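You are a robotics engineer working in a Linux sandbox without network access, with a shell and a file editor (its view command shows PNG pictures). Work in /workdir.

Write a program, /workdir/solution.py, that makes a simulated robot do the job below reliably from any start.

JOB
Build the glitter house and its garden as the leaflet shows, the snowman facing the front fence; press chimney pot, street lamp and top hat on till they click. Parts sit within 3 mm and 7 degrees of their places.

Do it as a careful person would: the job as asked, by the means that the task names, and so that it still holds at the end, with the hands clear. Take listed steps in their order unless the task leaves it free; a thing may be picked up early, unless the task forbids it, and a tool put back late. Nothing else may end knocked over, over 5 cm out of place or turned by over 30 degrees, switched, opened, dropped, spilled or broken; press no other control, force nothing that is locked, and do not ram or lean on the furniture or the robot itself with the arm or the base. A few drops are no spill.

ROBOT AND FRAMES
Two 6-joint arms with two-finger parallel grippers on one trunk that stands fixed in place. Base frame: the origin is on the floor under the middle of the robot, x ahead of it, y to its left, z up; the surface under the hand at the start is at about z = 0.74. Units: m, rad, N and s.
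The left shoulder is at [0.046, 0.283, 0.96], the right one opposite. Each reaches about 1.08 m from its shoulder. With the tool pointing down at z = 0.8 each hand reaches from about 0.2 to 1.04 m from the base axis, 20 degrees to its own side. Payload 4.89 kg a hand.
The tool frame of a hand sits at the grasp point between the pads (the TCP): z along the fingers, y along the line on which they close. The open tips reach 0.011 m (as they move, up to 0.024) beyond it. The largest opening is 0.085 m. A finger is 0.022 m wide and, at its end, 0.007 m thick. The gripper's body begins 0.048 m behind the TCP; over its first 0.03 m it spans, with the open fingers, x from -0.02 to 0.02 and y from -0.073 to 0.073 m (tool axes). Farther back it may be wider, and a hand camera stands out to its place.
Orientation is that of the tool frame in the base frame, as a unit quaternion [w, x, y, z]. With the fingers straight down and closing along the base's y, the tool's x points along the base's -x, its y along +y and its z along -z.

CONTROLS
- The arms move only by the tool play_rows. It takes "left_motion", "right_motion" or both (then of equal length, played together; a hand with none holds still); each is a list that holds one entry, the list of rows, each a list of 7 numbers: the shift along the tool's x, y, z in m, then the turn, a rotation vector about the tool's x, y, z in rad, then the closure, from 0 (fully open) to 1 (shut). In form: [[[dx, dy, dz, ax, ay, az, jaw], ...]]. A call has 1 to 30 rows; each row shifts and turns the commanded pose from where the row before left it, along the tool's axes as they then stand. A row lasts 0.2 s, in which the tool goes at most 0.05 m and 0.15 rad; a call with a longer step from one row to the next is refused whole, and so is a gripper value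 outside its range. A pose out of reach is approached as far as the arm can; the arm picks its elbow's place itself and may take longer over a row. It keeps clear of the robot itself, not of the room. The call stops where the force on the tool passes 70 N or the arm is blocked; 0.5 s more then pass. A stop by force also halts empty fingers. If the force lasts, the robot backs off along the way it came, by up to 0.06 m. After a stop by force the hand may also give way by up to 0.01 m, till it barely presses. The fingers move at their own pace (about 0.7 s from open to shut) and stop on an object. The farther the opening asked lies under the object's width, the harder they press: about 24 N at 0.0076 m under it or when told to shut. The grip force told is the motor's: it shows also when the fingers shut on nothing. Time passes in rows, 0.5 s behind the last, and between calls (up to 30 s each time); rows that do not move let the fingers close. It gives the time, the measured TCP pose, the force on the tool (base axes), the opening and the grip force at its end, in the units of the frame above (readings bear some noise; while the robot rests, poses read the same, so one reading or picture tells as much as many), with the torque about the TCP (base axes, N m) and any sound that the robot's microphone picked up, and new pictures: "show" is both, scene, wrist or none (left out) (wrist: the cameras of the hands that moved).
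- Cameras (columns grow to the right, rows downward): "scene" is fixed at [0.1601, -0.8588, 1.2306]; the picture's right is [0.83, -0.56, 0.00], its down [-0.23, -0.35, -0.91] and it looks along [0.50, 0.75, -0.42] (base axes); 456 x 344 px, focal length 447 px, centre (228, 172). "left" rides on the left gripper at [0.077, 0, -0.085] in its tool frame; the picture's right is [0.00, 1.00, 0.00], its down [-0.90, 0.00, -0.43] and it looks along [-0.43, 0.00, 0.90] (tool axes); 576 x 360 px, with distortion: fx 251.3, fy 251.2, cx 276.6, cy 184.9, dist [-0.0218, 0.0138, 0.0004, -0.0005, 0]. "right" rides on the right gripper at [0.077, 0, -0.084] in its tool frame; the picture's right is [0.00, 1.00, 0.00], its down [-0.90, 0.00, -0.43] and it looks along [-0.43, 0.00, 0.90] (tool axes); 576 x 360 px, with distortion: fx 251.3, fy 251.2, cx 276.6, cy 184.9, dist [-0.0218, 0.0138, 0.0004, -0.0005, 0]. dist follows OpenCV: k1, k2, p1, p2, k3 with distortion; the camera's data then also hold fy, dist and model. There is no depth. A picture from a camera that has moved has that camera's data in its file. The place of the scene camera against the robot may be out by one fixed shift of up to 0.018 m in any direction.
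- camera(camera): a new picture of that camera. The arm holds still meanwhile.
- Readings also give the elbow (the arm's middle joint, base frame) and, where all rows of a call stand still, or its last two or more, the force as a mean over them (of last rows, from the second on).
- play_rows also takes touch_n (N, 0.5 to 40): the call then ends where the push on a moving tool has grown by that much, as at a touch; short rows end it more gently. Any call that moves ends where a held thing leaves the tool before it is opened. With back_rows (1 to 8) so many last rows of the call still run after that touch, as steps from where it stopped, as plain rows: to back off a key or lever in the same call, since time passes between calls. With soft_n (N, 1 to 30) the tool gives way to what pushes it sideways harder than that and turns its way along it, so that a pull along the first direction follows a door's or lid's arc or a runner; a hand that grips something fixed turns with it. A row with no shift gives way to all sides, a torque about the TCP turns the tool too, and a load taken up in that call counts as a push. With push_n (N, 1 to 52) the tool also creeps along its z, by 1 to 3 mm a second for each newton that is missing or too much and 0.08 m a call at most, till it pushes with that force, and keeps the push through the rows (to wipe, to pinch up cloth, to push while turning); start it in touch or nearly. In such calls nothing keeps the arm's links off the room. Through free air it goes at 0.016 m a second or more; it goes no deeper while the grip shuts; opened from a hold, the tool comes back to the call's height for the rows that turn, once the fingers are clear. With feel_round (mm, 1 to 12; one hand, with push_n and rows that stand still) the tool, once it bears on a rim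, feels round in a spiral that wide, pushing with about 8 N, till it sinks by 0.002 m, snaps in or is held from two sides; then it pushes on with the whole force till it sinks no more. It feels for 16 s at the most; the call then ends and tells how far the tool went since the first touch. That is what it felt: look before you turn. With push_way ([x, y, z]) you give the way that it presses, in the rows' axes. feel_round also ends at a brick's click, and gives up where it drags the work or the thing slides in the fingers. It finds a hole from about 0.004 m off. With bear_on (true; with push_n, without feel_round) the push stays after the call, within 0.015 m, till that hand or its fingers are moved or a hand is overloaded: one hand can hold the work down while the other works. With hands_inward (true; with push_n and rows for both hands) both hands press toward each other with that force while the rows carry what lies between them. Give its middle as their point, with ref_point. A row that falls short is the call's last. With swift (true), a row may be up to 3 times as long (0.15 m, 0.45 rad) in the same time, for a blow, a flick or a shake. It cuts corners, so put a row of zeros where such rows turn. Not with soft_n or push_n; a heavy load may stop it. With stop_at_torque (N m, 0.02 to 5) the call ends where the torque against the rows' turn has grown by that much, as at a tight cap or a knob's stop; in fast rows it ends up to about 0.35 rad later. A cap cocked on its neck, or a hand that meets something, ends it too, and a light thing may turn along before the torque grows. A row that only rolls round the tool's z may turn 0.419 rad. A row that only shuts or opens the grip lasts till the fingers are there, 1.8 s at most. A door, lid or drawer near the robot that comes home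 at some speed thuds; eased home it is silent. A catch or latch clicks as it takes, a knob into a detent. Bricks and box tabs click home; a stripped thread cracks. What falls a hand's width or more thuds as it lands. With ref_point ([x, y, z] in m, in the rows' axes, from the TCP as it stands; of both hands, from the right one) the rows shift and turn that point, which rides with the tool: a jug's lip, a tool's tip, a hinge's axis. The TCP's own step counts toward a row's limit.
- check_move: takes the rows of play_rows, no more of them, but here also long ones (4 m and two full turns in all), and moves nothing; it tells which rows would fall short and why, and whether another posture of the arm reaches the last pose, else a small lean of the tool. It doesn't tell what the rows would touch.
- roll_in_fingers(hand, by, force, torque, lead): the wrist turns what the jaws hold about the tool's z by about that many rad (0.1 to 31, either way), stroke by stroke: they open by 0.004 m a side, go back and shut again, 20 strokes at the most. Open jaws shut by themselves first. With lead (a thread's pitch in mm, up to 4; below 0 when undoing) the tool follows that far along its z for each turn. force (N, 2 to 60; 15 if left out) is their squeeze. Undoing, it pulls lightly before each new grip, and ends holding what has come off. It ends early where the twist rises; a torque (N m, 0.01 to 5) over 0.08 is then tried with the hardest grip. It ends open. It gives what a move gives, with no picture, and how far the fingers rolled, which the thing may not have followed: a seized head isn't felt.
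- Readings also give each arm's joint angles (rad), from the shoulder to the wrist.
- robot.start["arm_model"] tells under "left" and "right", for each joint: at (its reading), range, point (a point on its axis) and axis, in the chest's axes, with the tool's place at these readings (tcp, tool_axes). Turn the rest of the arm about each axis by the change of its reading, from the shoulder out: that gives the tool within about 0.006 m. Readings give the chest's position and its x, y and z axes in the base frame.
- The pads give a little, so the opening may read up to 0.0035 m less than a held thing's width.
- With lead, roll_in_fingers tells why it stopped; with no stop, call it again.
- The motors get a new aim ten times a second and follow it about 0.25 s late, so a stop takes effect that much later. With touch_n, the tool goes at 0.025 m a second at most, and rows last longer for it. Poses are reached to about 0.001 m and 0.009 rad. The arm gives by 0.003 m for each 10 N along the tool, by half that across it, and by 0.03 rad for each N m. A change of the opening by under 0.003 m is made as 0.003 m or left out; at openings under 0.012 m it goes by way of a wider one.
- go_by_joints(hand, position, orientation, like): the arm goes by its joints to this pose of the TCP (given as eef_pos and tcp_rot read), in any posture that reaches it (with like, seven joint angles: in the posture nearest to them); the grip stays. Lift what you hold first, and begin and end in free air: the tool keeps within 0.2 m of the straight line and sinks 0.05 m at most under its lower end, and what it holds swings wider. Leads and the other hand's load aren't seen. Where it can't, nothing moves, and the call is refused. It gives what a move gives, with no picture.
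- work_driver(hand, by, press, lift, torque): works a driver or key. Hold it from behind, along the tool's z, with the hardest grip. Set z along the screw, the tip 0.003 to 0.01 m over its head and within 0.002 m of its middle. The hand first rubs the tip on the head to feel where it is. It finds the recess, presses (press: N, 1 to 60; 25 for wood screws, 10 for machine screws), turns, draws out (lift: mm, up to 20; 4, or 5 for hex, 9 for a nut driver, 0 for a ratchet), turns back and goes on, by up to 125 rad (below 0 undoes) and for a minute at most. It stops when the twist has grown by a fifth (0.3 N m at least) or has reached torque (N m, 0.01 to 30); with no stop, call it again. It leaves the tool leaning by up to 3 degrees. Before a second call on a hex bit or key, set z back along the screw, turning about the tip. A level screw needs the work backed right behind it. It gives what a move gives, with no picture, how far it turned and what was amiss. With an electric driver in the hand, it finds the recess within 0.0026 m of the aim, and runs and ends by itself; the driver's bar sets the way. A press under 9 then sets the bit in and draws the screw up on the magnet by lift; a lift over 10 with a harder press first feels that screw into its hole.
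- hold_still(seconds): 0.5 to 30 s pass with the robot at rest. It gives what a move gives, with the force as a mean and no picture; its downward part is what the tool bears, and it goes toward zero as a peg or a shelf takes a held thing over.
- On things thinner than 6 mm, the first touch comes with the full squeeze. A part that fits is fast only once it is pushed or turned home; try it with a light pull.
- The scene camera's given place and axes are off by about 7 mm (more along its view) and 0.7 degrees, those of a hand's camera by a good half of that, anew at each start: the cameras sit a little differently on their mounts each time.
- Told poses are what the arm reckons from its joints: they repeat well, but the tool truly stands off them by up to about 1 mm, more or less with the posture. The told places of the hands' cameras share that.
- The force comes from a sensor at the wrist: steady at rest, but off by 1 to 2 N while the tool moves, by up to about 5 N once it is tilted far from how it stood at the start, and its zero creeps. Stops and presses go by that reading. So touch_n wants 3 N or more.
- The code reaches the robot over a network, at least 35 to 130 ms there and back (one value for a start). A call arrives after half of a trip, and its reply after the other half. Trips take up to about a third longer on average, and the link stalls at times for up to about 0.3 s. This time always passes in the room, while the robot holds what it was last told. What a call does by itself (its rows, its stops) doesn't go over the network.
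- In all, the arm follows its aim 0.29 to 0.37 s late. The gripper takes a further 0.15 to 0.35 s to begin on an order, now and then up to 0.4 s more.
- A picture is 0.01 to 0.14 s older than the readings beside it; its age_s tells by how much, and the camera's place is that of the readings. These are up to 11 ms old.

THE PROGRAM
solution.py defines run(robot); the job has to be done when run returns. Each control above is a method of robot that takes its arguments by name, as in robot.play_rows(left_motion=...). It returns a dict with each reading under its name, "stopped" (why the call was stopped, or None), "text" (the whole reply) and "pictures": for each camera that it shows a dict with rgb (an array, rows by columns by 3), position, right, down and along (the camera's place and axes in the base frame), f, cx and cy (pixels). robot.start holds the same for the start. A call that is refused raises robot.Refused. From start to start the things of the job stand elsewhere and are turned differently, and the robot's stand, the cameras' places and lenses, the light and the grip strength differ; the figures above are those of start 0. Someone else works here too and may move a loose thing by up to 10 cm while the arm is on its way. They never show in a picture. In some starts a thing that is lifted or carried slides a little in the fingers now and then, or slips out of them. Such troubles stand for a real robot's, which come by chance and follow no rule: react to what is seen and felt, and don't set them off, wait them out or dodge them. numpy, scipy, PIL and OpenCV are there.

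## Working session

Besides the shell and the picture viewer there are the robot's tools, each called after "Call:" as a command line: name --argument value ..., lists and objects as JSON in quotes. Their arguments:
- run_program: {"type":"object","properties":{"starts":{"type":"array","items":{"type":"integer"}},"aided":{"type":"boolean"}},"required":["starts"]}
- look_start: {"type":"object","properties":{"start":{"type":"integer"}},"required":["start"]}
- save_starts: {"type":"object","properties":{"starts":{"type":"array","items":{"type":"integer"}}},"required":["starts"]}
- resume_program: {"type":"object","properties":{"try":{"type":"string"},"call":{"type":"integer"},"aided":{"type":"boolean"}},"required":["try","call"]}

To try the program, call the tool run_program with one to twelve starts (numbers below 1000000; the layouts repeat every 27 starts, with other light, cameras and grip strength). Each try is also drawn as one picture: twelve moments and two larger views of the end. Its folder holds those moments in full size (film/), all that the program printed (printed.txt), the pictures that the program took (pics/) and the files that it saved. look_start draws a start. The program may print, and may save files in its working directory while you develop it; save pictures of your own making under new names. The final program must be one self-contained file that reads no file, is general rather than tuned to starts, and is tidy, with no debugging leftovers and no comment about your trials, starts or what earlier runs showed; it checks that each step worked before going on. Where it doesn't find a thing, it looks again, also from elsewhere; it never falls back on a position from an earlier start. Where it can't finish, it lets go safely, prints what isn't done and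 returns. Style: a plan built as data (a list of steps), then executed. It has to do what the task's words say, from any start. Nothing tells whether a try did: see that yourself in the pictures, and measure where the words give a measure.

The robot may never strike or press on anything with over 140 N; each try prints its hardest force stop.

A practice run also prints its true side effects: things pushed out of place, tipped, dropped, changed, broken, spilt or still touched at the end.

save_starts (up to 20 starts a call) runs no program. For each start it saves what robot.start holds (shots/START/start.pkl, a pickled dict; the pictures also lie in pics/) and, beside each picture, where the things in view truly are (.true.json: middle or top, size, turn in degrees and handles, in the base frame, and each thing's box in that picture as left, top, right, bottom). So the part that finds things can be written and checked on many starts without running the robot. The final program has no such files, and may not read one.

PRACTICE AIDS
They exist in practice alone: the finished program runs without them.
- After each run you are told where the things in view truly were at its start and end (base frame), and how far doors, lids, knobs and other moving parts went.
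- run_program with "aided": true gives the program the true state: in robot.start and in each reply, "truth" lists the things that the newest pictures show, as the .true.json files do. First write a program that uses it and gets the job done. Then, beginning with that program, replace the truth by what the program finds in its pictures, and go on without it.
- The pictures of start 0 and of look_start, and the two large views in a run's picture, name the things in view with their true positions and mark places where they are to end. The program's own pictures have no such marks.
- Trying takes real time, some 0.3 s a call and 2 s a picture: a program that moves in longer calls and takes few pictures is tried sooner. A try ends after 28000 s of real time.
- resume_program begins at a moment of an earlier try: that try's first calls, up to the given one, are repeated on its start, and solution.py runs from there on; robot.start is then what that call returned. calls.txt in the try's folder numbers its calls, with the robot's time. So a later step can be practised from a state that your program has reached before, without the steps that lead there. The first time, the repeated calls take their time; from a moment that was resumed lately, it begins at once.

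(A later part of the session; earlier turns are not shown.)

```bash
cd /workdir && cat src/10_kit.py src/15_gripper.py src/20_view.py
```

```text
# ---------------------------------------------------------------------------- the kit (mm)

TABLE_HEIGHT = 0.74
PLATE_HALF = (85, 130)
TABLE, BOARD, RACK = -22, -13, -4

# The plate's slots (x, y, length along x, length along y) and holes (x, y, diameter).
OPENINGS = (
    (-28, -127, 36.5, 5.5), (-64, -83, 5.5, 36.5), (-64, -24, 5.5, 36.5), (-64, 30, 5.5, 26.5),
    (-64, 84, 5.5, 36.5), (40, -4.5, 30.5, 5.5), (40, 64.5, 30.5, 5.5), (10, 30, 5.5, 44.5),
    (70, 30, 5.5, 44.5), (64, -110, 10.5), (64, -50, 10.5), (-4, 96, 10.5), (-4, -76, 26.9),
    (40, 30, 38.8))
LAMP_PEG = (-28, -14)

# What things can rest on.
FLOORS = (
    box((-146, 500), (-1100, 700), (TABLE - 30, TABLE)),
    box((-132, 101), (-438, 428), (TABLE, BOARD)),
    box((-85, 95), (-362, -318), (BOARD, RACK)),
    box((-85, 95), (160, 420), (BOARD, RACK)),
    box((-80, 90), (-140, 130), (BOARD, 0)))

# What stands round the work: pegs, the plate's brackets, leaflet, stamps and paper racks.
FURNITURE = (
    lathed(None, (3, 0), (3, 8), at=LAMP_PEG, sides=8),
    lathed(None, (3, BOARD), (3, BOARD + 8), at=(75, -405), sides=8),
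    *(box(xs, ys, (BOARD, RACK)) for xs in ((-87, -60), (75, 98))
      for ys in ((-148, -120), (105, 133))),
    Piece([(x, y, z) for y in (-162, 380) for x, z in ((110, TABLE), (285, 240), (300, TABLE))]),
    *(piece for y in (-240, -340) for piece in (
        box((138, 180), (y - 33, y + 33), (TABLE, 0)),
        lathed(None, (9, 0), (18, 45), (10, 62), at=(159, y), sides=8))),
    box((118, 250), (-900, -428), (TABLE, 105)))


def tree(colour, radii):
    """Tiers of 12 mm on a trunk, under a tip of snow."""
    tiers = [lathed(colour, (r - 0.4, 10 + 12 * i), (r - 0.4, 19.5 + 12 * i), (upper, 22 + 12 * i))
             for i, (r, upper) in enumerate(zip(radii, radii[1:] + (6.5,)))]
    top = 10 + 12 * len(radii)
    return [lathed("wood", (4, 0), (5, 1), (5, 10)), *tiers,
            lathed("white", (6.5, top), (0.5, top + 10))]


def panel(colour, tab, *outlines):
    """Flat pieces, 5 mm thick, over a tab."""
    tab_outline = [(y * s, z) for s in (-1, 1) for y, z in
                   ((tab / 2 - 1.5, 0), (tab / 2, 1.5), (tab / 2, 9))]
    return [slab((-2.5, 2.5), outline, colour) for outline in (tab_outline, *outlines)]


def pointed(y, half, bottom, shoulder, top):
    return [(y - half, bottom), (y + half, bottom), (y - half, shoulder), (y + half, shoulder),
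            (y, top)]


def rail(half, bottom, top):
    return [(y, z) for y in (-half, half) for z in (bottom, top)]


def roof_side(side):
    return [slab((-43, 43), [(side * y, z) for y, z in outline], colour) for colour, outline in (
        ("red", ((47.5, 0), (50, 2.2), (13.5, 38), (11.3, 35.8))),
        ("white", ((13.5, 38), (11.3, 35.8), (0, 47), (0, 51.3))))]


SHAPES = {
    "tea light": [lathed("cream", (17.5, 0), (19, 1.5), (19, 21.7)),
                  lathed("white", (19, 21.7), (19, 22)),
                  lathed("amber", (2, 22), (3.7, 26.5), (3, 32), (0.4, 39), sides=10)],
    "side wall": panel("mint", 30, rail(27, 9, 58)),
    "door gable": panel("pink", 44, pointed(0, 37, 9, 60, 97)),
    "back gable": panel("pink", 44, pointed(0, 37, 9, 60, 97)),
    "roof": [*roof_side(-1), *roof_side(1), box((-10, 10), (-10, 10), (42, 70), "white"),
             lathed("wood", (3, 70), (3, 76.5), (1.8, 78), sides=10)],
    "chimney pot": [lathed("clay", (7.5, 0), (7.5, 13.5)), lathed("clay", (8.3, 13.5), (8.3, 16)),
                    lathed("black", (5.2, 15), (5.2, 16.1)), lathed("umber", (3.6, -0.1), (3.6, 1))],
    "tall tree": tree("purple", (18.5, 15.5, 12, 9)),
    "small tree": tree("green", (16.5, 13, 9)),
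    "snowman": [lathed("white", (12, 0), (13, 1), (13, 29), (11, 32)),
                lathed("blue", (11.8, 32), (11.8, 36)),
                lathed("white", (10, 36), (10, 48), (7, 51)),
                lathed("wood", (3, 51), (3, 57.5), (1.8, 59), sides=10),
                Piece([(-19.5, 0, 42), (-9, -2, 42), (-9, 2, 42), (-9, 0, 40), (-9, 0, 44)], "clay")],
    "street lamp": [lathed("black", (8, 0), (8, 12)), lathed("black", (6, 12), (6, 47)),
                    lathed("yellow", (6, 47), (8.5, 50), (8.5, 64)),
                    lathed("black", (9.5, 64), (9.5, 65), (2, 70)),
                    lathed("black", (1.8, 70), (1.8, 74), sides=8)],
    "top hat": [lathed("black", (12, 0), (12, 1.5)), lathed("red", (8.3, 1.5), (8.3, 5.3)),
                lathed("black", (8, 5.3), (8, 16))],
    "gate": panel("red", 26, rail(23, 9, 13), rail(23, 24, 28),
                  *(pointed(y, 4, 9, top - 4, top)
                    for y, top in ((-19, 41), (-6.3, 46), (6.3, 46), (19, 41)))),
    "fence": panel("white", 36, rail(28, 9, 13), rail(28, 24, 28),
                   *(pointed(y, 4, 9, 35, 39) for y in (-24, -12, 0, 12, 24))),
}


# key: the colour that gives a part away, and that patch's radius; tilts: how the part may rest;
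# turns: how many ways round it looks and fits the same (0 for a round part).
Kind = namedtuple("Kind", "key radius tilts turns")
KINDS = {
    "roof": Kind("red", 35, (0,), 2),
    "tall tree": Kind("purple", 16, (0, 60, 106), 0),
    "small tree": Kind("green", 14, (0, 60, 108), 0),
    "snowman": Kind("blue", 10, (0, 90), 1),
    "street lamp": Kind("yellow", 8, (0, 89), 0),
    "tea light": Kind("amber", 4, (0, 90), 0),
    "chimney pot": Kind("clay", 8, (0, 90, 180), 0),
    "top hat": Kind("black", 9, (0, 105, 180), 0),
    "door gable": Kind("pink", 30, (0, 90), 2),
    "back gable": Kind("pink", 30, (0, 90), 2),
    "side wall": Kind("mint", 24, (0, 90), 2),
    "gate": Kind("red", 18, (0, 90), 2),
    "fence": Kind("white", 18, (0, 90), 2),
}
CORNERS = {kind: np.vstack([piece.corners for piece in pieces]) for kind, pieces in SHAPES.items()}
MIDDLES = {kind: UP * corners[:, 2].max() / 2 for kind, corners in CORNERS.items()}


# ---------------------------------------------------------------------------- the gripper (mm)

FULL_GAP = 85.3 * MM
PAD_HALF, PAD_LENGTH = 11 * MM, 37.5 * MM

# Palm, camera, the box opposite it, body and wrist, each with the spacing of its test points.
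HOUSING = (
    (box((-20, 20), (-30, 30), (-96, -48)), 8),
    (Piece([(x, y, z) for y in (-17, 17)
            for x, z in ((91, -79), (102, -100), (75, -114), (36, -128), (36, -114), (64, -91))]), 6),
    (box((-57, -30), (-20, 20), (-122, -79)), 6),
    (lathed(None, (34, -88), (43, -98), (43, -160), sides=12), 10),
    (lathed(None, (55, -160), (65, -300), sides=10), 18))


def tip_reach(gap):
    """How far the fingertips stand beyond the tool's origin at this opening."""
    lean = math.asin(gap / MM / 114.3 - 0.103)
    return (57.15 * math.cos(lean) - 32.8) * MM


@functools.lru_cache(None)
def fingers(opening):
    """Pads, their backs and the links in the tool frame, for an opening in whole millimetres."""
    half, tip = opening / 2, tip_reach(opening * MM) / MM
    pad, elbow = (half, half + 7), (10, 64 + 0.17 * opening)
    layers = (
        ((9, pad, tip), (11, pad, tip - 2), (11, pad, tip - 38)),
        ((8, (half + 7, half + 11), tip - 6), (8, (half + 7, half + 14), tip - 12),
         (8, (half + 7, half + 16), tip - 38)),
        ((14, (half + 2, half + 16), tip - 37), (20, (half + 2, half + 27), tip - 45),
         (20, elbow, -66), (20, elbow, -100)))
    return [Piece([(s * x, side * y, z) for x, ys, z in part for y in ys for s in (-1, 1)])
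            for part in layers for side in (-1, 1)]


@functools.lru_cache(None)
def hand_skin(opening):
    """Test points all over the hand and wrist, in the tool frame."""
    spaced = [*zip(fingers(opening), (4, 4, 4, 4, 7, 7)), *HOUSING]
    points = np.vstack([piece.skin(spacing * MM) for piece, spacing in spaced])
    return points[np.all([piece.distance(points) > -MM for piece, _ in spaced], 0)]


def whole_mm(length):
    return round(length / MM)

# ---------------------------------------------------------------------------- pictures

class Camera:
    """What has been learnt about one camera: its mounting error and its colour cast."""

    def __init__(self):
        self.error = np.zeros(6)
        self.white = None


class View:
    """One picture with its geometry and, for a hand camera, that hand's pose and opening."""

    def __init__(self, picture, camera, tool=None, gap=None):
        self.camera, self.tool, self.gap = camera, tool, gap
        self.rgb = np.asarray(picture["rgb"], np.float32) / 255
        u, _, vt = np.linalg.svd(np.array([picture[k] for k in ("right", "down", "along")]).T)
        self.told = pose(picture["position"], u @ vt)
        self.focal = np.array([picture["f"], picture.get("fy", picture["f"])])
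        self.centre = np.array([picture["cx"], picture["cy"]])
        self.dist = np.array(picture.get("dist", [0] * 5), float)
        self.size = np.array(self.rgb.shape[1::-1])
        self.cache = {}

    @property
    def eye(self):
        return nudged(self.told, self.camera.error)

    def project(self, points, eye=None):
        local = carry(inverse(self.eye if eye is None else eye), points)
        depth = np.maximum(local[..., 2], 1e-3)
        x, y = np.clip(local[..., 0] / depth, -3, 3), np.clip(local[..., 1] / depth, -3, 3)
        k1, k2, p1, p2, k3 = self.dist
        r = x * x + y * y
        gain = 1 + r * (k1 + r * (k2 + r * k3))
        bent = np.stack([x * gain + 2 * p1 * x * y + p2 * (r + 2 * x * x),
                         y * gain + 2 * p2 * x * y + p1 * (r + 2 * y * y)], -1)
        return bent * self.focal + self.centre

    def rays(self, pixels):
        flat = ((np.asarray(pixels, float) - self.centre) / self.focal).reshape(-1, 1, 2)
        flat = cv2.undistortPoints(flat, np.eye(3), self.dist).reshape(-1, 2)
        return np.c_[flat, np.ones(len(flat))] @ self.eye[:3, :3].T

    def shows(self, pixels, margin=2):
        return np.all((pixels > margin) & (pixels < self.size - 1 - margin), -1)

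    def sample(self, image, pixels, smooth=False):
        """The image's values at an array of pixels, given as rows by columns by 2."""
        return cv2.remap(image, np.asarray(pixels, np.float32), None,
                         cv2.INTER_CUBIC if smooth else cv2.INTER_LINEAR,
                         borderMode=cv2.BORDER_REPLICATE)


def flat_grid(frame, xs, ys, z=0.0):
    x, y = np.meshgrid(xs, ys, indexing="ij")
    return carry(frame, np.stack([x, y, np.full_like(x, z)], -1))


def peak_offsets(response, steps, best):
    """Where along the steps each row's best peak lies, how high it is, and whether it is inside."""
    inner = np.clip(best, 1, len(steps) - 2)
    a, b, c = (response[np.arange(len(best)), inner + k] for k in (-1, 0, 1))
    fine = np.clip(0.5 * (a - c) / np.minimum(a - 2 * b + c, -1e-9), -1, 1)
    return steps[inner] + fine * (steps[1] - steps[0]), b, best == inner


def image_normals(view, points, tangents, outward):
    """Pixels of points on an outline, and the outline's outward normals in the picture."""
    pixels = view.project(points)
    along = unit(view.project(points + tangents * 1e-4) - pixels)
    normals = np.c_[along[:, 1], -along[:, 0]]
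    side = np.sum((view.project(points + outward * 1e-4) - pixels) * normals, 1)
    return pixels, normals * np.sign(side)[:, None]
```

```bash
cd /workdir && cat src/30_plate.py src/35_parts.py src/38_find.py
```

```text
# ---------------------------------------------------------------------------- the base plate

def opening_outlines():
    """Points along the rims of the plate's slots and holes, with their outward normals."""
    points, normals = [], []
    for x, y, *size in OPENINGS:
        if len(size) == 1:
            angles = np.linspace(0, 2 * math.pi, 12 + int(size[0] / 2), endpoint=False)
            ways = np.c_[np.cos(angles), np.sin(angles)]
            points += list([x, y] + ways * size[0] / 2)
            normals += list(ways)
            continue
        for axis in (0, 1):
            way, across = np.eye(2)[axis], np.eye(2)[1 - axis]
            spots = np.linspace(-0.42, 0.42, 8) if size[1 - axis] > 10 else (-0.1, 0.1)
            for sign in (-1, 1):
                points += [[x, y] + way * sign * size[axis] / 2 + across * t * size[1 - axis]
                           for t in spots]
                normals += [way * sign] * len(spots)
    pad = np.zeros((len(points), 1))
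    return np.hstack([points, pad]) * MM, np.hstack([normals, pad])


RIM_POINTS, RIM_NORMALS = opening_outlines()


def plate_pattern(cell):
    """The plate as seen from above: 1 for its top, 0 for its openings."""
    x, y = np.meshgrid(*(np.arange(-half + 6, half - 5, cell / MM) for half in PLATE_HALF),
                       indexing="ij")
    pattern = np.ones(x.shape, np.float32)
    for cx, cy, *size in OPENINGS:
        if len(size) == 1:
            pattern[np.hypot(x - cx, y - cy) < size[0] / 2] = 0
        else:
            pattern[(abs(x - cx) < size[0] / 2) & (abs(y - cy) < size[1] / 2)] = 0
    return cv2.GaussianBlur(pattern, (0, 0), 3 * MM / cell)


def match_plate(view, around, reach, yaws):
    """The best match of the plate's pattern near a pose: its score and the kit frame."""
    cell = 2 * MM
    pattern = plate_pattern(cell)
    steps = np.arange(-reach, reach, cell)
    best = (-1.0, around)
    for yaw in yaws:
        frame = around @ pose(axes=yawed(yaw))
        pixels = view.project(flat_grid(frame, steps, steps))
        flat = view.sample(view.rgb.min(2), pixels) * view.shows(pixels)
        flat = cv2.GaussianBlur(flat, (0, 0), 2.5 * MM / cell)
        flat[::2, ::2] += 0.03  # keeps blank areas from matching
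        score = cv2.matchTemplate(flat, pattern, cv2.TM_CCOEFF_NORMED)
        spot = np.unravel_index(score.argmax(), score.shape)
        middle = steps[0] + (np.array(spot) + (np.array(pattern.shape) - 1) / 2) * cell
        if score[spot] > best[0]:
            best = (float(score[spot]), frame @ pose([*middle, 0]))
    return best


def rim_edges(view, kit, reach, hidden=None):
    """Finds the rims in a picture: their kit points, their pixels and the normals there."""
    axes = kit[:3, :3].T
    points = carry(kit, RIM_POINTS)
    pixels, normals = image_normals(view, points, np.cross(UP, RIM_NORMALS) @ axes,
                                    RIM_NORMALS @ axes)
    steps = np.arange(-reach, reach + 0.01, 0.25)
    light = cv2.GaussianBlur(view.rgb.min(2) ** 2.2, (0, 0), 0.6)
    lines = pixels[:, None] + normals[:, None] * steps[:, None]
    values = map_coordinates(light, [lines[..., 1], lines[..., 0]], order=3, mode="nearest")
    slope = np.gradient(values, axis=1)
    offset, strength, inner = peak_offsets(slope, steps, slope.argmax(1))
    good = inner & (strength > 0.03 * values.max(1)) & (strength > 0.004) & view.shows(pixels, 6)
    if hidden is not None:
        good &= ~hidden(points)
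    return RIM_POINTS[good], (pixels + normals * offset[:, None])[good], normals[good]


def rim_misses(view, kit, edges, eye):
    points, pixels, normals = edges
    return np.sum((view.project(carry(kit, points), eye) - pixels) * normals, 1)


def level_nudged(kit, change):
    return nudged(kit, [change[0], change[1], change[2], 0, 0, change[3]])


def calibrate(views, kit):
    """Solves for the kit frame and the mounting error of the camera that took the views.

    Returns the kit frame and the share of the rims that the solution explains.
    """
    camera = views[0].camera
    spread = np.r_[np.array([4, 4, 12]) * MM, np.full(3, 0.8 * DEG), np.full(3, 50 * MM), 0.3,
                   np.full(3 * len(views), 0.3 * MM)]
    state = np.r_[camera.error, np.zeros(len(spread) - 6)] / spread

    def misses(scaled, edges):
        x = scaled * spread
        found = [rim_misses(view, level_nudged(kit, x[6:10]), seen,
                            shifted(nudged(view.told, x[:6]), slack))
                 for view, seen, slack in zip(views, edges, x[10:].reshape(-1, 3))]
        return np.concatenate(found)

    for reach in (14, 12, 9, 6, 4, 2.5, 2):
        edges = [rim_edges(view, level_nudged(kit, (state * spread)[6:10]), reach)
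                 for view in views]
        loose = np.r_[np.ones(10), np.full(len(state) - 10, 1 if reach < 5 else 5)]
        state = least_squares(
            lambda s: np.r_[softened(misses(s, edges), reach / 6), s * loose * reach / 6],
            state, max_nfev=12).x
        camera.error = (state * spread)[:6]
    solved = level_nudged(kit, (state * spread)[6:10])
    seen = sum(view.shows(view.project(carry(solved, RIM_POINTS)), 6).sum() for view in views)
    return solved, np.sum(abs(misses(state, edges)) < 0.6) / max(seen, 1)


def softened(misses, scale):
    """Residuals whose squares grow only slowly beyond the scale."""
    return np.sign(misses) * scale * np.sqrt(np.log1p((misses / scale) ** 2))



def plate_white(views, kit):
    """The colour in which the camera shows the white plate."""
    spots = flat_grid(kit, np.linspace(-0.07, 0.07, 20), np.linspace(-0.11, 0.11, 30))
    seen = [view.sample(view.rgb, pixels)[view.shows(pixels) & (pixels[..., 1] < view.centre[1])]
            for view in views for pixels in [view.project(spots)]]
    return np.median(np.vstack(seen), 0)


# ---------------------------------------------------------------------------- seeing the parts

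# Ranges of hue (degrees), saturation and brightness (1 is the plate's), and how telling each is.
COLOURS = {
    "green": ((70, 140), (0.3, 1), (0.08, 0.7), 1),
    "purple": ((250, 335), (0.22, 1), (0.08, 0.7), 1),
    "red": ((-14, 9), (0.33, 1), (0.2, 2), 1),
    "clay": ((12, 24), (0.6, 1), (0.22, 2), 1),
    "umber": ((-10, 30), (0.55, 1), (0, 0.4), 0.7),
    "blue": ((200, 265), (0.2, 1), (0.12, 0.8), 1.5),
    "yellow": ((43, 62), (0.62, 1), (0.45, 2), 1.5),
    "amber": ((34, 46), (0.64, 1), (0.5, 2), 2),
    "pink": ((-22, 4), (0.25, 0.58), (0.45, 2), 1),
    "mint": ((110, 175), (0.15, 0.6), (0.35, 2), 1),
    "black": ((0, 360), (0, 0.42), (0, 0.33), 1),
    "white": ((0, 360), (0, 0.2), (0.6, 2), 0.5),
    "cream": ((0, 360), (0, 0.33), (0.45, 2), 0.15),
    "wood": ((26, 35), (0.42, 0.72), (0.35, 2), 0.2),
}


def ramp(value, low, high, soft):
    return np.clip(1 + np.minimum(value - low, high - value) / soft, 0, 1)


def coloured(view, colour):
    """How much each pixel looks like the colour, from 0 to 1."""
    if "hsv" not in view.cache:
        balanced = cv2.GaussianBlur(view.rgb, (0, 0), 0.6) / view.camera.white.astype(np.float32)
        hue, saturation, value = cv2.split(cv2.cvtColor(balanced, cv2.COLOR_RGB2HSV))
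        view.cache["hsv"] = hue, saturation * value / np.maximum(value, 0.18), value
    if colour not in view.cache:
        hue, saturation, value = view.cache["hsv"]
        (first, last), saturations, values, _ = COLOURS[colour]
        off = abs((hue - (first + last) / 2 + 180) % 360 - 180)
        view.cache[colour] = (ramp(off, -1e3, (last - first) / 2, 3 + (last - first) / 10)
                              * ramp(saturation, *saturations, 0.1) * ramp(value, *values, 0.1))
    return view.cache[colour]


def lattice(low, high, step):
    xs, ys = (np.arange(a, b + step, step) for a, b in zip(low, high))
    return np.stack(np.meshgrid(xs, ys), -1)


class Sight:
    """A view together with how far one can see in it before a known body is in the way."""

    def __init__(self, view, bodies):
        self.view, self.eye = view, view.eye
        pixels = lattice((0, 0), view.size - 2, 2)
        if "rays" not in view.cache:
            view.cache["rays"] = view.rays(pixels.reshape(-1, 2)).reshape(*pixels.shape[:2], 3)
        self.rays = view.cache["rays"]
        hand = Body([*fingers(whole_mm(view.gap)), HOUSING[0][0]], view.tool)
        depth = np.where(np.isfinite(self.depths([hand])), 0, np.minimum(self.depths(bodies), 9))
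        self.depth = cv2.erode(depth.astype(np.float32), np.ones((3, 3), np.uint8))
        parts = [body for body in bodies if body.pieces[0].colour]
        self.unclaimed = cv2.resize(np.isinf(self.depths(parts)).astype(np.float32), tuple(view.size))

    def depths(self, bodies):
        nearest = np.full(self.rays.shape[:2], np.inf)
        for body in bodies:
            for piece in body.pieces:
                corners = carry(body.frame, piece.corners)
                ahead = (corners - self.eye[:3, 3]) @ self.eye[:3, 2] > 0.01
                window = np.s_[:, :]
                if ahead.all():
                    pixels = self.view.project(corners) / 2
                    low, high = (np.maximum(edge, 0).astype(int)
                                 for edge in (pixels.min(0) - 3, pixels.max(0) + 4))
                    window = np.s_[low[1]:high[1], low[0]:high[0]]
                rays = self.rays[window]
                if ahead.any() and rays.size:
                    found = first_hits([piece], body.frame, self.eye[:3, 3], rays.reshape(-1, 3))[1]
                    nearest[window] = np.minimum(nearest[window], found.reshape(rays.shape[:2]))
        return nearest

    def distance(self, points):
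        return (points - self.eye[:3, 3]) @ self.eye[:3, 2]

    def free(self, pixels, distance):
        """Whether something at this distance would show at these pixels."""
        column, row = np.moveaxis(np.clip(np.round(pixels / 2), 0, np.array(self.depth.shape[::-1]) - 1), -1, 0)
        return self.view.shows(pixels) & (self.depth[row.astype(int), column.astype(int)] > distance - 4 * MM)

    def colours(self, kind, frame, pixels):
        """The part's colour at each pixel, or an empty string, and the part's distance there."""
        index, depth = first_hits(SHAPES[kind], frame, self.eye[:3, 3], self.view.rays(pixels.reshape(-1, 2)))
        names = np.array([piece.colour for piece in SHAPES[kind]] + [""])
        return names[index].reshape(pixels.shape[:-1]), depth.reshape(pixels.shape[:-1])


def likeness(sights, kind, frame, shifts=np.zeros((1, 3)), only=None):
    """How well the pictures' colours match the part, and what share of it shows, for each shift."""
    score, weight, shown = *np.zeros((2, len(shifts))), []
    middle = carry(frame, MIDDLES[kind])
    for sight in sights:
        view, distance = sight.view, sight.distance(middle)
        if distance < 0.06 or not view.shows(view.project(middle), -20):
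            continue
        corners = view.project(carry(frame, CORNERS[kind]))
        low, high = corners.min(0), corners.max(0)
        step = max(1.0, math.sqrt(np.prod(high - low)) / (24 if len(shifts) > 1 else 48))
        moves = (view.project(middle + shifts) - view.project(middle)) / step
        reach = math.ceil(abs(moves).max()) + 1
        pixels = lattice(low - (reach + 3) * step, high + (reach + 3) * step, step)
        inner = pixels[reach:-reach, reach:-reach]
        names, depth = sight.colours(kind, frame, inner)
        if len(shifts) == 1:
            distance = np.pad(np.where(names == "", distance - 20 * MM, depth), reach, "edge")
        else:
            distance -= 20 * MM
        free = sight.free(pixels, distance).astype(np.float32)

        def summed(image, mask):
            return view.sample(cv2.matchTemplate(image, mask, cv2.TM_CCORR), moves[None] + reach)[0]

        body = (names != "").astype(np.float32)
        share = summed(free, body) / (body.sum() + 1e-6)
        shown.append(share)
        for colour in [only] if only else {piece.colour for piece in SHAPES[kind]}:
            own = (names == colour).astype(np.float32)
            around = np.maximum(cv2.dilate(own, np.ones((5, 5), np.uint8)), body) - own
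            seen = view.sample(coloured(view, colour), pixels) * free
            union = np.maximum(summed(free, own) + summed(seen, around), 0) + 0.01
            trust = COLOURS[colour][3] * np.sqrt(union) * step * sight.distance(middle)
            score += trust * summed(seen, own) / union
            weight += trust
    return score / (weight + 1e-9), np.mean(shown or [0 * score], 0)


def outline(sight, kind, frame):
    """Visible points where the part's colours end: in its own frame, with normals and colours."""
    view, found = sight.view, []
    for piece in SHAPES[kind]:
        corners = view.project(carry(frame, piece.corners))
        ring = cv2.convexHull(corners.astype(np.float32), returnPoints=False)[:, 0]
        ring = np.r_[ring, ring[0]]
        sides = np.diff(corners[ring], axis=0)
        ends = np.r_[0, np.cumsum(np.linalg.norm(sides, axis=1))]
        at = np.linspace(0, ends[-1], int(np.clip(ends[-1] / 2.5, 8, 120)), endpoint=False) + 0.01
        points = np.stack([np.interp(at, ends, values) for values in piece.corners[ring].T], 1)
        along = unit(sides[np.minimum(np.searchsorted(ends, at), len(sides)) - 1])
        found.append((points, np.c_[along[:, 1], -along[:, 0]], np.full(len(at), piece.colour)))
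    points, normals, names = map(np.concatenate, zip(*found))
    places = carry(frame, points)
    pixels = view.project(places)
    (inside, outside), (depth, _) = sight.colours(kind, frame, np.stack([pixels - 0.3 * normals, pixels + 1.2 * normals]))
    good = ((inside == names) & (outside != names) & sight.free(pixels, sight.distance(places))
            & (depth > sight.distance(places) - 8 * MM) & view.shows(pixels, 4))
    return points[good], normals[good], names[good]


def edges(sight, kind, frame, reach):
    """Looks for the part's outline: its points, their pixels, normals and weights."""
    view = sight.view
    points, normals, names = outline(sight, kind, frame)
    pixels = view.project(carry(frame, points))
    if not len(points):
        return points, pixels, normals, np.zeros(0)
    steps = np.arange(-reach - 2, reach + 2.01, 0.5)
    lines = pixels[:, None] + normals[:, None] * steps[:, None]
    if "soft" not in view.cache:
        view.cache["soft"] = cv2.GaussianBlur(view.rgb, (0, 0), 0.7)
    values = view.sample(view.cache["soft"], lines, smooth=True)
    slope = np.linalg.norm(values[:, 5:-3] - values[:, 3:-5], axis=2)
    own = np.zeros(lines.shape[:2])
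    for colour in np.unique(names):
        own[names == colour] = view.sample(coloured(view, colour), lines[names == colour])
    drop = (own[:, :-8] + own[:, 2:-6] - own[:, 6:-2] - own[:, 8:]) / 2
    peaks = slope >= cv2.dilate(slope, np.ones((1, 3), np.uint8))
    merit = peaks * np.minimum(slope, 0.15) * (0.2 + np.maximum(drop, -0.2)) / (1 + (steps[4:-4] / reach) ** 2)
    best = merit.argmax(1)
    offset, _, inner = peak_offsets(slope, steps[4:-4], best)
    weights = np.clip(merit[np.arange(len(best)), best] / 0.05 - 0.05, 0, 1) * inner
    return points, pixels + normals * offset[:, None], normals, weights


def refine(sights, kind, frame, spread, axes=np.eye(3), reaches=(6, 4, 3, 2, 2)):
    """Fits the part's outline to the pictures, starting from a pose that is trusted as far as
    the spread says (three shifts and three turns, in the given axes).

    Returns the pose and the share of the outline that was found.
    """
    middle = carry(frame, MIDDLES[kind])

    def moved(state):
        change = state * spread
        spin = turn(axes @ change[3:])
        return pose(middle + axes @ change[:3] - spin @ middle, spin) @ frame

    def misses(state):
        at = moved(state)
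        return np.concatenate([np.sum((sight.view.project(carry(at, points), sight.eye) - pixels) * normals, 1)
                               for sight, (points, pixels, normals, _) in zip(sights, found)])

    state = np.zeros(6)
    for reach in reaches:
        found = [edges(sight, kind, moved(state), reach) for sight in sights]
        weights = np.concatenate([seen[3] for seen in found])
        if len(weights) < 8:
            return frame, 0.0
        miss = misses(state)
        rates = np.stack([misses(state + 0.01 * way) - miss for way in np.eye(6)], 1) / 0.01
        change = np.zeros(6)
        for scale in np.linspace(reach / 2, max(reach / 5, 0.5), 6):
            trust = weights / (1 + ((miss + rates @ change) / scale) ** 2) / (2 + scale) ** 2
            change = -np.linalg.solve(rates.T * trust @ rates + np.eye(6), rates.T * trust @ miss + state)
        state += change
    return moved(state), float(np.mean((abs(misses(state)) < 1) * np.minimum(weights * 3, 1)))


# ---------------------------------------------------------------------------- finding the parts

Found = namedtuple("Found", "score frame")
FREE_FIT = np.r_[np.full(3, 6 * MM), np.full(3, 15 * DEG)]
LEVEL_FIT = np.array([4 * MM, 4 * MM, 0.05 * MM, 0.05 * DEG, 0.05 * DEG, 10 * DEG])
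LEVELS = np.array([TABLE, BOARD, -9, RACK, 0]) * MM


def tilt_of(frame):
    return angle_between(frame[:3, 2], UP)


def lowest(kind, frame):
    return carry(frame, CORNERS[kind])[:, 2].min()


def colour_spots(sights, kind, kit, xs, ys, count):
    """Places in a stretch of the kit frame at which the pictures agree on the part's key colour."""
    key, radius = KINDS[kind].key, KINDS[kind].radius * MM
    cell = max(3 * MM, radius / 3)
    heights = np.arange(TABLE * MM + radius / 2, 0.055, 2 * cell)
    places = np.stack([flat_grid(kit, np.arange(*xs, cell), np.arange(*ys, cell), z) for z in heights])
    flat = places.reshape(-1, places.shape[2], 3)
    votes, seen = np.zeros((2, *flat.shape[:2]))
    for sight in sights:
        view = sight.view
        blur = 0.5 * radius * view.focal[0] / np.linalg.norm(flat.mean((0, 1)) - sight.eye[:3, 3])
        pixels = view.project(flat, sight.eye)
        free = sight.free(pixels, sight.distance(flat) + 4 * MM)
        patches = coloured(view, key) * cv2.erode(sight.unclaimed, np.ones((3, 3), np.uint8))
        near, wide = (cv2.GaussianBlur(patches, (0, 0), b) for b in (blur, 3 * blur))
        free &= view.sample(sight.unclaimed, pixels) > 0.5
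        votes += free * view.sample(np.sqrt(np.maximum(near - wide, 0)), pixels)
        seen += free
    votes = (votes / np.maximum(seen + 0.5, 2.5)).reshape(places.shape[:3])
    spots = []
    while len(spots) < count and votes.max() > (0.08 if not spots else 0.45 * first):
        first = votes.max() if not spots else first
        spots.append(places[np.unravel_index(votes.argmax(), votes.shape)])
        votes[np.linalg.norm(places[..., :2] - spots[-1][:2], axis=-1) < 8 * MM + 1.5 * radius] = 0
    return spots


def resting_poses(kind, spot, kit):
    """The ways in which the part may rest on the board with its key colour over the spot."""
    key, _, tilts, turns = KINDS[kind]
    centre = UP * np.mean([piece.corners[:, 2].mean() for piece in SHAPES[kind] if piece.colour == key])
    for tilt in tilts:
        ways = 18 if tilt % 180 else 18 // turns if turns else 1
        for yaw in np.arange(ways) * 20 * DEG:
            axes = yawed(yaw) @ pitched(tilt * DEG)
            frame = pose(spot - axes @ centre, axes)
            yield raised(frame, kit[2, 3] + BOARD * MM - lowest(kind, frame))


def judged(sights, kind, frame, found_share):
    score, share = likeness(sights, kind, frame)
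    return Found(float(score[0] * min(1, share[0] / 0.4) * (0.4 + 0.6 * found_share)), frame)


def settled(sights, kind, frame, kit):
    """Fits the part freely and then, where that explains the pictures as well, as resting level."""
    frame, share = refine(sights, kind, frame, FREE_FIT)
    free = judged(sights, kind, frame, share)
    tilt = min(np.array(KINDS[kind].tilts) * DEG, key=lambda t: abs(t - tilt_of(frame)))
    lean = unit(np.cross(UP, frame[:3, 2])) * (tilt - tilt_of(frame))
    middle, axes = carry(frame, MIDDLES[kind]), turn(lean) @ frame[:3, :3]
    level = pose(middle - axes @ MIDDLES[kind], axes)
    drop = min(kit[2, 3] + LEVELS - lowest(kind, level), key=abs)
    if abs(drop) > 3 * MM or np.linalg.norm(lean) * MIDDLES[kind][2] > 2.5 * MM:
        return free
    level, level_share = refine(sights, kind, raised(level, drop), LEVEL_FIT, reaches=(3, 2, 2))
    return judged(sights, kind, level, level_share) if level_share > share - 0.08 else free


def recognise(sights, kind, spots, kit):
    """The part's best explanation of the pictures near any of the spots, or None."""
    reach = (7 + 0.6 * KINDS[kind].radius) * MM
    steps = np.linspace(-reach, reach, 15)
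    shifts = np.array([(x, y, z * MM) for x in steps for y in steps for z in (-9, 0, 9)])
    rough = {}
    for number, spot in enumerate(spots):
        for frame in resting_poses(kind, spot, kit):
            score, share = likeness(sights, kind, frame, shifts)
            score *= np.minimum(1, share / 0.4)
            group = number, round(tilt_of(frame), 1), round(heading(frame) / 2)
            if score.max() > rough.get(group, Found(0, None)).score:
                rough[group] = Found(score.max(), shifted(frame, shifts[score.argmax()]))
    best = sorted(rough.values(), key=lambda found: -found.score)[:5]
    return max((settled(sights, kind, found.frame, kit) for found in best if found.score > 0.6 * best[0].score),
               key=lambda found: found.score, default=None)
```

```bash
cd /workdir && cat src/50_hand.py dev/lib.py dev/logtail.py dev/x5.py dev/build.sh
```

```text
# ---------------------------------------------------------------------------- the arms

LENS = np.array([0.077, 0, -0.085])
LENS_ALONG = unit([-0.43, 0, 0.903])
LENS_DOWN = unit([-0.903, 0, -0.43])


def tool_axes(yaw, tilt=0.0):
    """The tool turned about the vertical, its fingers tilted away from its camera's side."""
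    return yawed(yaw) @ pitched(-tilt) @ DOWN


def viewing(target, yaw, tilt, distance, height=-0.25):
    """The tool pose from which the camera sees the target at this height in its picture."""
    axes = tool_axes(yaw, tilt)
    return pose(target - axes @ (LENS + unit(LENS_ALONG + height * LENS_DOWN) * distance), axes)


class Arm:
    """The kinematics of one arm."""

    def __init__(self, start, side):
        model = start["arm_model"][side]
        chest = pose(start["chest position"], np.array(start["chest axes"]).T)
        self.used = [i for i, axis in enumerate(model["axis"]) if any(axis)]
        self.home = np.array(model["at"])[self.used]
        self.limits = np.array(model["range"])[self.used]
        self.points = carry(chest, np.array(model["point"])[self.used])
        self.axes = unit(np.array(model["axis"])[self.used] @ chest[:3, :3].T)
        self.tool = chest @ pose(model["tcp"], np.array(model["tool_axes"]).T)

    def forward(self, joints):
        """The tool's pose, and each joint's place and axis."""
        moved, points, axes = np.eye(4), [], []
        for point, axis, angle in zip(self.points, self.axes, joints - self.home):
            points.append(carry(moved, point))
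            axes.append(moved[:3, :3] @ axis)
            spin = turn(axis * angle)
            moved = moved @ pose(point - spin @ point, spin)
        return moved @ self.tool, np.array(points), np.array(axes)

    def bearing(self, place):
        """The direction of the arm's plane when the tool is at this place."""
        reach = place[:2] - self.points[0, :2]
        offset = (self.tool[:3, 3] - self.points[0]) @ self.axes[1]
        sideways = np.clip(offset / np.linalg.norm(reach), -1, 1)
        return math.atan2(reach[1], reach[0]) - math.asin(sideways)

    def angles(self, tool):
        """The tool's lean (two numbers) and its roll, counted as the wrist can reach it."""
        lean = swing(-UP, tool[:3, 2])
        roll = heading(turn(-lean) @ tool[:3, :3] @ DOWN)
        bearing = self.bearing(tool[:3, 3] - tool[:3, 2] * 0.24)
        return np.array([lean[0], lean[1], bearing + wrapped(roll - bearing)])

    def between(self, a, b, step, turn_step=0.12):
        """Poses after a up to b, along a straight line and without wrapping the wrist."""
        first, change = self.angles(a), self.angles(b) - self.angles(a)
        way = b[:3, 3] - a[:3, 3]
        count = max(1, math.ceil(np.linalg.norm(way) / step),
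                    math.ceil((np.linalg.norm(change[:2]) + abs(change[2])) / turn_step))
        poses = []
        for share in np.arange(1, count + 1) / count:
            lean_x, lean_y, roll = first + change * share
            poses.append(pose(a[:3, 3] + way * share, turn([lean_x, lean_y, 0]) @ tool_axes(roll)))
        return poses

    def solve(self, tool):
        """The joints' places and axes for a tool pose, or None where it is out of easy reach."""
        joints = self.home.copy()
        stages = self.between(self.tool, tool, 0.2, 0.6)
        for goal in stages + [tool] * 4:
            now, points, axes = self.forward(joints)
            miss = np.r_[goal[:3, 3] - now[:3, 3], turn_vector(goal[:3, :3] @ now[:3, :3].T)]
            rates = np.c_[np.cross(axes, now[:3, 3] - points), axes].T
            change = np.linalg.solve(rates.T @ rates + 1e-4 * np.eye(6), rates.T @ miss)
            joints += change / max(1.0, abs(change).max())
        inside = np.all((joints > self.limits[:, 0] + 0.12) & (joints < self.limits[:, 1] - 0.12))
        if abs(miss).max() > 2 * MM or not inside or abs(math.sin(joints[4])) < 0.35:
            return None
        return points, axes


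class Hand:
    """Moves one hand and keeps its latest readings."""

    def __init__(self, robot, side):
        self.robot, self.side = robot, side
        self.arm, self.camera = Arm(robot.start, side), Camera()
        self.jaw = 0.0
        self.read(robot.start)
        self.aim = self.now

    def read(self, reply):
        w, x, y, z = reply[self.side + "_tcp_rot"]
        self.now = pose(reply[self.side + "_eef_pos"], Rotation.from_quat([x, y, z, w]).as_matrix())
        self.gap = reply[self.side + "_finger_gap"]
        self.force = np.array(reply[self.side + "_ft_force"])
        self.reply = reply

    def view(self, reply=None):
        reply = reply or self.robot.camera(camera=self.side)
        return View(reply["pictures"][self.side], self.camera, self.now, self.gap)

    def play(self, poses, look=False, **options):
        """Takes the commanded pose through the poses, a row each. Returns why it stopped."""
        for first in range(0, len(poses), 30):
            rows, before = [], self.aim
            for p in poses[first:first + 30]:
                step = inverse(self.aim) @ p
                rows.append([float(v) for v in (*step[:3, 3], *turn_vector(step[:3, :3]), self.jaw)])
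                self.aim = p
            show = "wrist" if look and first + 30 >= len(poses) else "none"
            self.read(self.robot.play_rows(**{self.side + "_motion": [rows]}, show=show, **options))
            self.track_aim(before, free=not options)
            if self.reply["stopped"]:
                return self.reply["stopped"]
        return None

    def track_aim(self, before, free):
        """Keeps the idea of the commanded pose in step with where the tool turns out to be."""
        way = self.aim[:3, 3] - before[:3, 3]
        miss = self.now[:3, 3] - self.aim[:3, 3]
        twist = turn_vector(self.now[:3, :3] @ self.aim[:3, :3].T)
        if self.reply["stopped"]:
            self.aim = shifted(self.aim, unit(way) * (miss @ unit(way)))
            miss = self.now[:3, 3] - self.aim[:3, 3]
        if np.linalg.norm(miss) > 2.5 * MM or np.linalg.norm(twist) > 1.5 * DEG:
            self.aim = self.now
        elif free and np.linalg.norm(way) > 1.5 * MM:
            self.aim = pose(self.aim[:3, 3] + 0.25 * miss, turn(0.15 * twist) @ self.aim[:3, :3])

    def path(self, goals, step):
        """Poses along straight lines through the goals, with a pause at each of them."""
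        poses = [self.aim]
        for goal in goals:
            poses += self.arm.between(poses[-1], goal, step) + [goal]
        return poses[1:]

    def move(self, *goals, step=0.04, look=False, **options):
        """Goes through the goals in straight lines. Returns why it stopped early, if it did."""
        poses = self.path(goals, step)
        return self.play(poses[:-1] if options else poses, look, **options)

    def look_from(self, *goals, step=0.04):
        stopped = self.move(*goals, step=step, look=True)
        if stopped:
            raise Trouble(f"the {self.side} hand was stopped: {stopped}")
        return self.view(self.reply)

    def open_to(self, gap):
        self.jaw = float(np.clip(1 - gap / FULL_GAP, 0, 1))
        self.play([self.aim])

import glob, sys, os, pickle, json, time
sys.path.insert(0,'/workdir/dev')
from mont import mont
for _f in sorted(glob.glob('/workdir/src/[0-9]*.py')): exec(compile(open(_f).read(),_f,'exec'))
np.set_printoptions(suppress=True, linewidth=200, precision=3)
def load_pic(f):
    j=json.load(open(f[:-4]+'.json')); j['rgb']=cv2.imread(f)[...,::-1]; return j
def truth(s):
    T={}
    for c in ('scene','right','left'):
        for t in json.load(open(f'/workdir/shots/{s}/pics/000_{c}.true.json'))['things']: T[(t['name'],tuple(t['centre']))]=t
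    return list(T.values())
def true_kit(s):
    g=[t for t in truth(s) if t['name']=='garden gate'][0]['centre']; return pose([g[0]+0.065,g[1]-0.202,0.762])
def kept(f):
    d=pickle.load(open(f,'rb')); c=Camera(); c.error=d['error']; v=View(d,c,d['tool'],d['gap']); v.other=d.get('other'); return v
def bgr(v): return np.ascontiguousarray((v.rgb[...,::-1]*255).round().astype(np.uint8))
def rect(v,o,ex,ey,w,h,res):
    a,b=np.meshgrid((np.arange(int(w/res))+.5)*res-w/2,(np.arange(int(h/res))+.5)*res-h/2)
    return v.sample(bgr(v),v.project(np.array(o)+a[...,None]*np.array(ex)+b[...,None]*np.array(ey)),True)
from vis import grid
def lastrun(): return sorted(glob.glob('/workdir/runs/*/'))[-1]
def draw(im,v,pieces,frame,S=1,col=(0,255,0),off=(0,0)):
    for p in pieces:
        P=carry(frame,p.corners)
        h=ConvexHull(p.corners); 
        es=set()
        for k,(s,nb) in enumerate(zip(h.simplices,h.neighbors)):
            for j in range(3):
                n1,n2=h.equations[k],h.equations[nb[j]]
                e=carry(inverse(frame),v.eye[:3,3]); f1=n1[:3]@e+n1[3]>0; f2=n2[:3]@e+n2[3]>0
                if f1!=f2 or (f1 and n1[:3]@n2[:3]<0.5 and p.colour is None): es.add(tuple(sorted(np.delete(s,j))))
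        for a,b in es:
            L=P[a]+np.linspace(0,1,20)[:,None]*(P[b]-P[a]); L=L[carry(inverse(v.eye),L)[:,2]>0.03]
            q=carry(inverse(v.eye),L); L=L[np.hypot(q[:,0],q[:,1])<1.6*q[:,2]]
            if len(L)>1: cv2.polylines(im,[np.round(((v.project(L)-off+.5)*S-.5)*8).astype(np.int32)],False,col,1,cv2.LINE_AA,3)
    return im
def crop(v,centre,half,S,bodies=(),gamma=1):
    u=np.round(v.project(centre)).astype(int); off=u-half
    im=np.pad(bgr(v),((400,400),(400,400),(0,0)))[np.clip(off[1]+400,0,1000):,np.clip(off[0]+400,0,1200):][:2*half,:2*half]
    im=cv2.resize((255*(im/255.)**gamma).astype(np.uint8),None,fx=S,fy=S,interpolation=cv2.INTER_CUBIC)
    for b in bodies: draw(im,v,b[0],b[1],S,b[2] if len(b)>2 else (255,255,0),off)
    return im
NAMES={'side wall':'side wall','back gable':'back gable','door gable':'door gable','garden gate':'gate','picket fence':'fence','small glitter tree':'small tree','tall glitter tree':'tall tree','battery tea light':'tea light','glitter roof':'roof','snowman':'snowman','chimney pot':'chimney pot','street lamp':'street lamp','top hat':'top hat'}
DATA=sorted(glob.glob('/workdir/runs/01[23]_start*/'),key=lambda r:int(r[:-1].split('start')[1]))
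def sno(r): return int(r.rstrip('/').split('start')[1])
def data(r):
    d=json.load(open(r+'truth.json')); return np.array(d['kr']),np.array(d['kl']),d['things']
def views_of(r,names,side='right'):
    kr,kl,T=data(r); k=kr if side=='right' else kl
    W=plate_white([kept(r+f'cal_{side}{i}.pkl') for i in range(4)],k); vs=[kept(r+n+'.pkl') for n in names]
    for v in vs: v.camera.white=W
    return vs
def fixed_bodies(k): return [Body([p],k) for p in FLOORS+FURNITURE]
def vs_truth(kind,frame,T):
    c=carry(frame,MIDDLES[kind]); ts=[t for t in T if NAMES.get(t['name'])==kind]
    if not ts: return None
    t=min(ts,key=lambda t:np.linalg.norm(c-t['centre'])); 
    return (c-t['centre'])*1000,tilt_of(frame)/DEG,t['tilt'],wrapped((heading(frame)-(t['yaw']+90)*DEG)*max(KINDS[kind].turns,1))/max(KINDS[kind].turns,1)/DEG if KINDS[kind].turns else 0

import pickle, json, builtins
np.set_printoptions(suppress=True, linewidth=200, precision=2)
_out=open('log.txt','w')
def say(*a): builtins.print(*a,file=_out,flush=True)
def keep(v,name):
    pickle.dump(dict(rgb=(v.rgb*255).round().astype(np.uint8),position=v.told[:3,3],right=v.told[:3,0],down=v.told[:3,1],along=v.told[:3,2],f=v.focal[0],fy=v.focal[1],cx=v.centre[0],cy=v.centre[1],dist=v.dist,error=v.camera.error,tool=v.tool,gap=v.gap,other=getattr(v,'other',None)),open(name+'.pkl','wb'))
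def quick_cal(h,kit,sign):
    vs=[h.look_from(viewing(kit[:3,3],y*sign*DEG,t*DEG,0.23)) for y,t in ((-65,-10),(0,-15),(0,22),(85,5))]
    sc,f=match_plate(vs[1],kit,0.2,np.arange(-6,7,2)*DEG); kit,share=calibrate(vs,f)
    say(h.side,'cal',sc,share,kit[:3,3]*1000,heading(kit)/DEG,h.camera.error[:3]*1000,h.camera.error[3:]/DEG)
    for i,v in enumerate(vs): keep(v,f'cal_{h.side}{i}')
    return kit
NAMES={'side wall':'side wall','back gable':'back gable','door gable':'door gable','garden gate':'gate','picket fence':'fence','small glitter tree':'small tree','tall glitter tree':'tall tree','battery tea light':'tea light','glitter roof':'roof','snowman':'snowman','chimney pot':'chimney pot','street lamp':'street lamp','top hat':'top hat'}
def run(robot):
    R,L=Hand(robot,'right'),Hand(robot,'left')
    T={}
    def note(rep):
        tr=rep.get('truth'); 
        tr=tr['things'] if isinstance(tr,dict) else tr
        for t in tr or []:
            t=dict(t); t.pop('box',None); T[(t['name'],round(t['centre'][0],2),round(t['centre'][1],2))]=t
    note(robot.start)
    g=[t for t in T.values() if t['name']=='garden gate'][0]['centre']; kit=pose([g[0]+0.065,g[1]-0.202,0.762])
    L.move(pose([0.45,0.45,1.08],DOWN)); R.move(pose([0.45,-0.45,1.08],DOWN))
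    kl=quick_cal(L,kit,-1)
    for i,(y,yaw) in enumerate(((0.24,20),(0.34,-20))): keep(L.look_from(viewing(carry(kl,[0.0,y,0.01]),yaw*DEG,15*DEG,0.28)),f'rack{i}')
    L.move(pose([0.45,0.45,1.08],DOWN)); kr=quick_cal(R,kit,1)
    keep(R.look_from(viewing(carry(kr,[0.17,0.0,0.1]),0,35*DEG,0.36,-0.2)),'leaflet')
    for i,(y,yaw) in enumerate(((-0.24,-150),(-0.2,-12),(-0.36,12),(-0.32,150))):
        p=viewing(carry(kr,[-0.01,y,0]),yaw*DEG,15*DEG,0.33,-0.2); v=R.look_from(p); note(R.reply); keep(v,f'survey{i}'); say('survey',i,R.arm.solve(p) is not None,np.linalg.norm((R.now-p)[:3,3])*1000)
    fixed=[Body([p],kr) for p in FLOORS+FURNITURE]
    def loose(): return [t for t in T.values() if t['name'] in NAMES and NAMES[t['name']] not in ('side wall','back gable','door gable','gate','fence')]
    def bodies(): return fixed+[Body([box((-s,s),(-s,s),(-30,(t['foot_top_z'][1]-t['centre'][2])*1000))],pose(t['centre'])) for t in loose() for s in [max(t['size'][:2] if t['tilt']<10 else t['size'])*500]]
    skin=hand_skin(85)
    def travel(goal):
        B=bodies(); top=max(R.aim[2,3],goal[2,3])
        for level in (None,top,top+0.03,top+0.06,top+0.1,top+0.15):
            stops=[goal] if level is None else [raised(R.aim,level-R.aim[2,3]),raised(goal,level-goal[2,3]),goal]
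            ps=R.arm.between(R.aim,goal,0.01) if level is None else R.arm.between(stops[0],stops[1],0.01)
            if clearance(np.vstack([carry(p,skin) for p in ps]),B,0.015)>=0.012: break
        return R.look_from(*stops)
    done=set(); n=0
    while True:
        todo=[t for t in loose() if (t['name'],round(t['centre'][1],2)) not in done]
        if not todo or n>11: break
        t=min(todo,key=lambda t:t['centre'][1]); done.add((t['name'],round(t['centre'][1],2))); c=np.array(t['centre'])
        for k,base in enumerate((-50,50) if n%2==0 else (50,-50)):
            B=bodies()
            opts=[viewing(c,(base+dy)*DEG,25*DEG,d) for d in (0.15,0.17,0.2,0.24,0.28) for dy in (0,20,-20)]
            p=next((p for p in opts if clearance(carry(p,skin),B,0.02)>=0.015 and R.arm.solve(p) is not None),None)
            if p is None: say('no view',t); continue
            v=travel(p); note(R.reply); keep(v,f'close{n}_{k}'); say('close',n,k,t['name'],round(np.linalg.norm(v.eye[:3,3]-c),3),round(np.linalg.norm((R.now-p)[:3,3])*1000,1))
        T[(t['name'],round(t['centre'][0],2),round(t['centre'][1],2))]['n']=n; t['n']=n; say('IDX',json.dumps([n,t['name'],t['centre']])); n+=1
    json.dump(dict(things=list(T.values()),kr=kr.tolist(),kl=kl.tolist()),open('truth.json','w'))
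#!/bin/bash
cd /workdir; cat src/[0-9]*.py "$@" > solution.py; python3 -m py_compile solution.py
```

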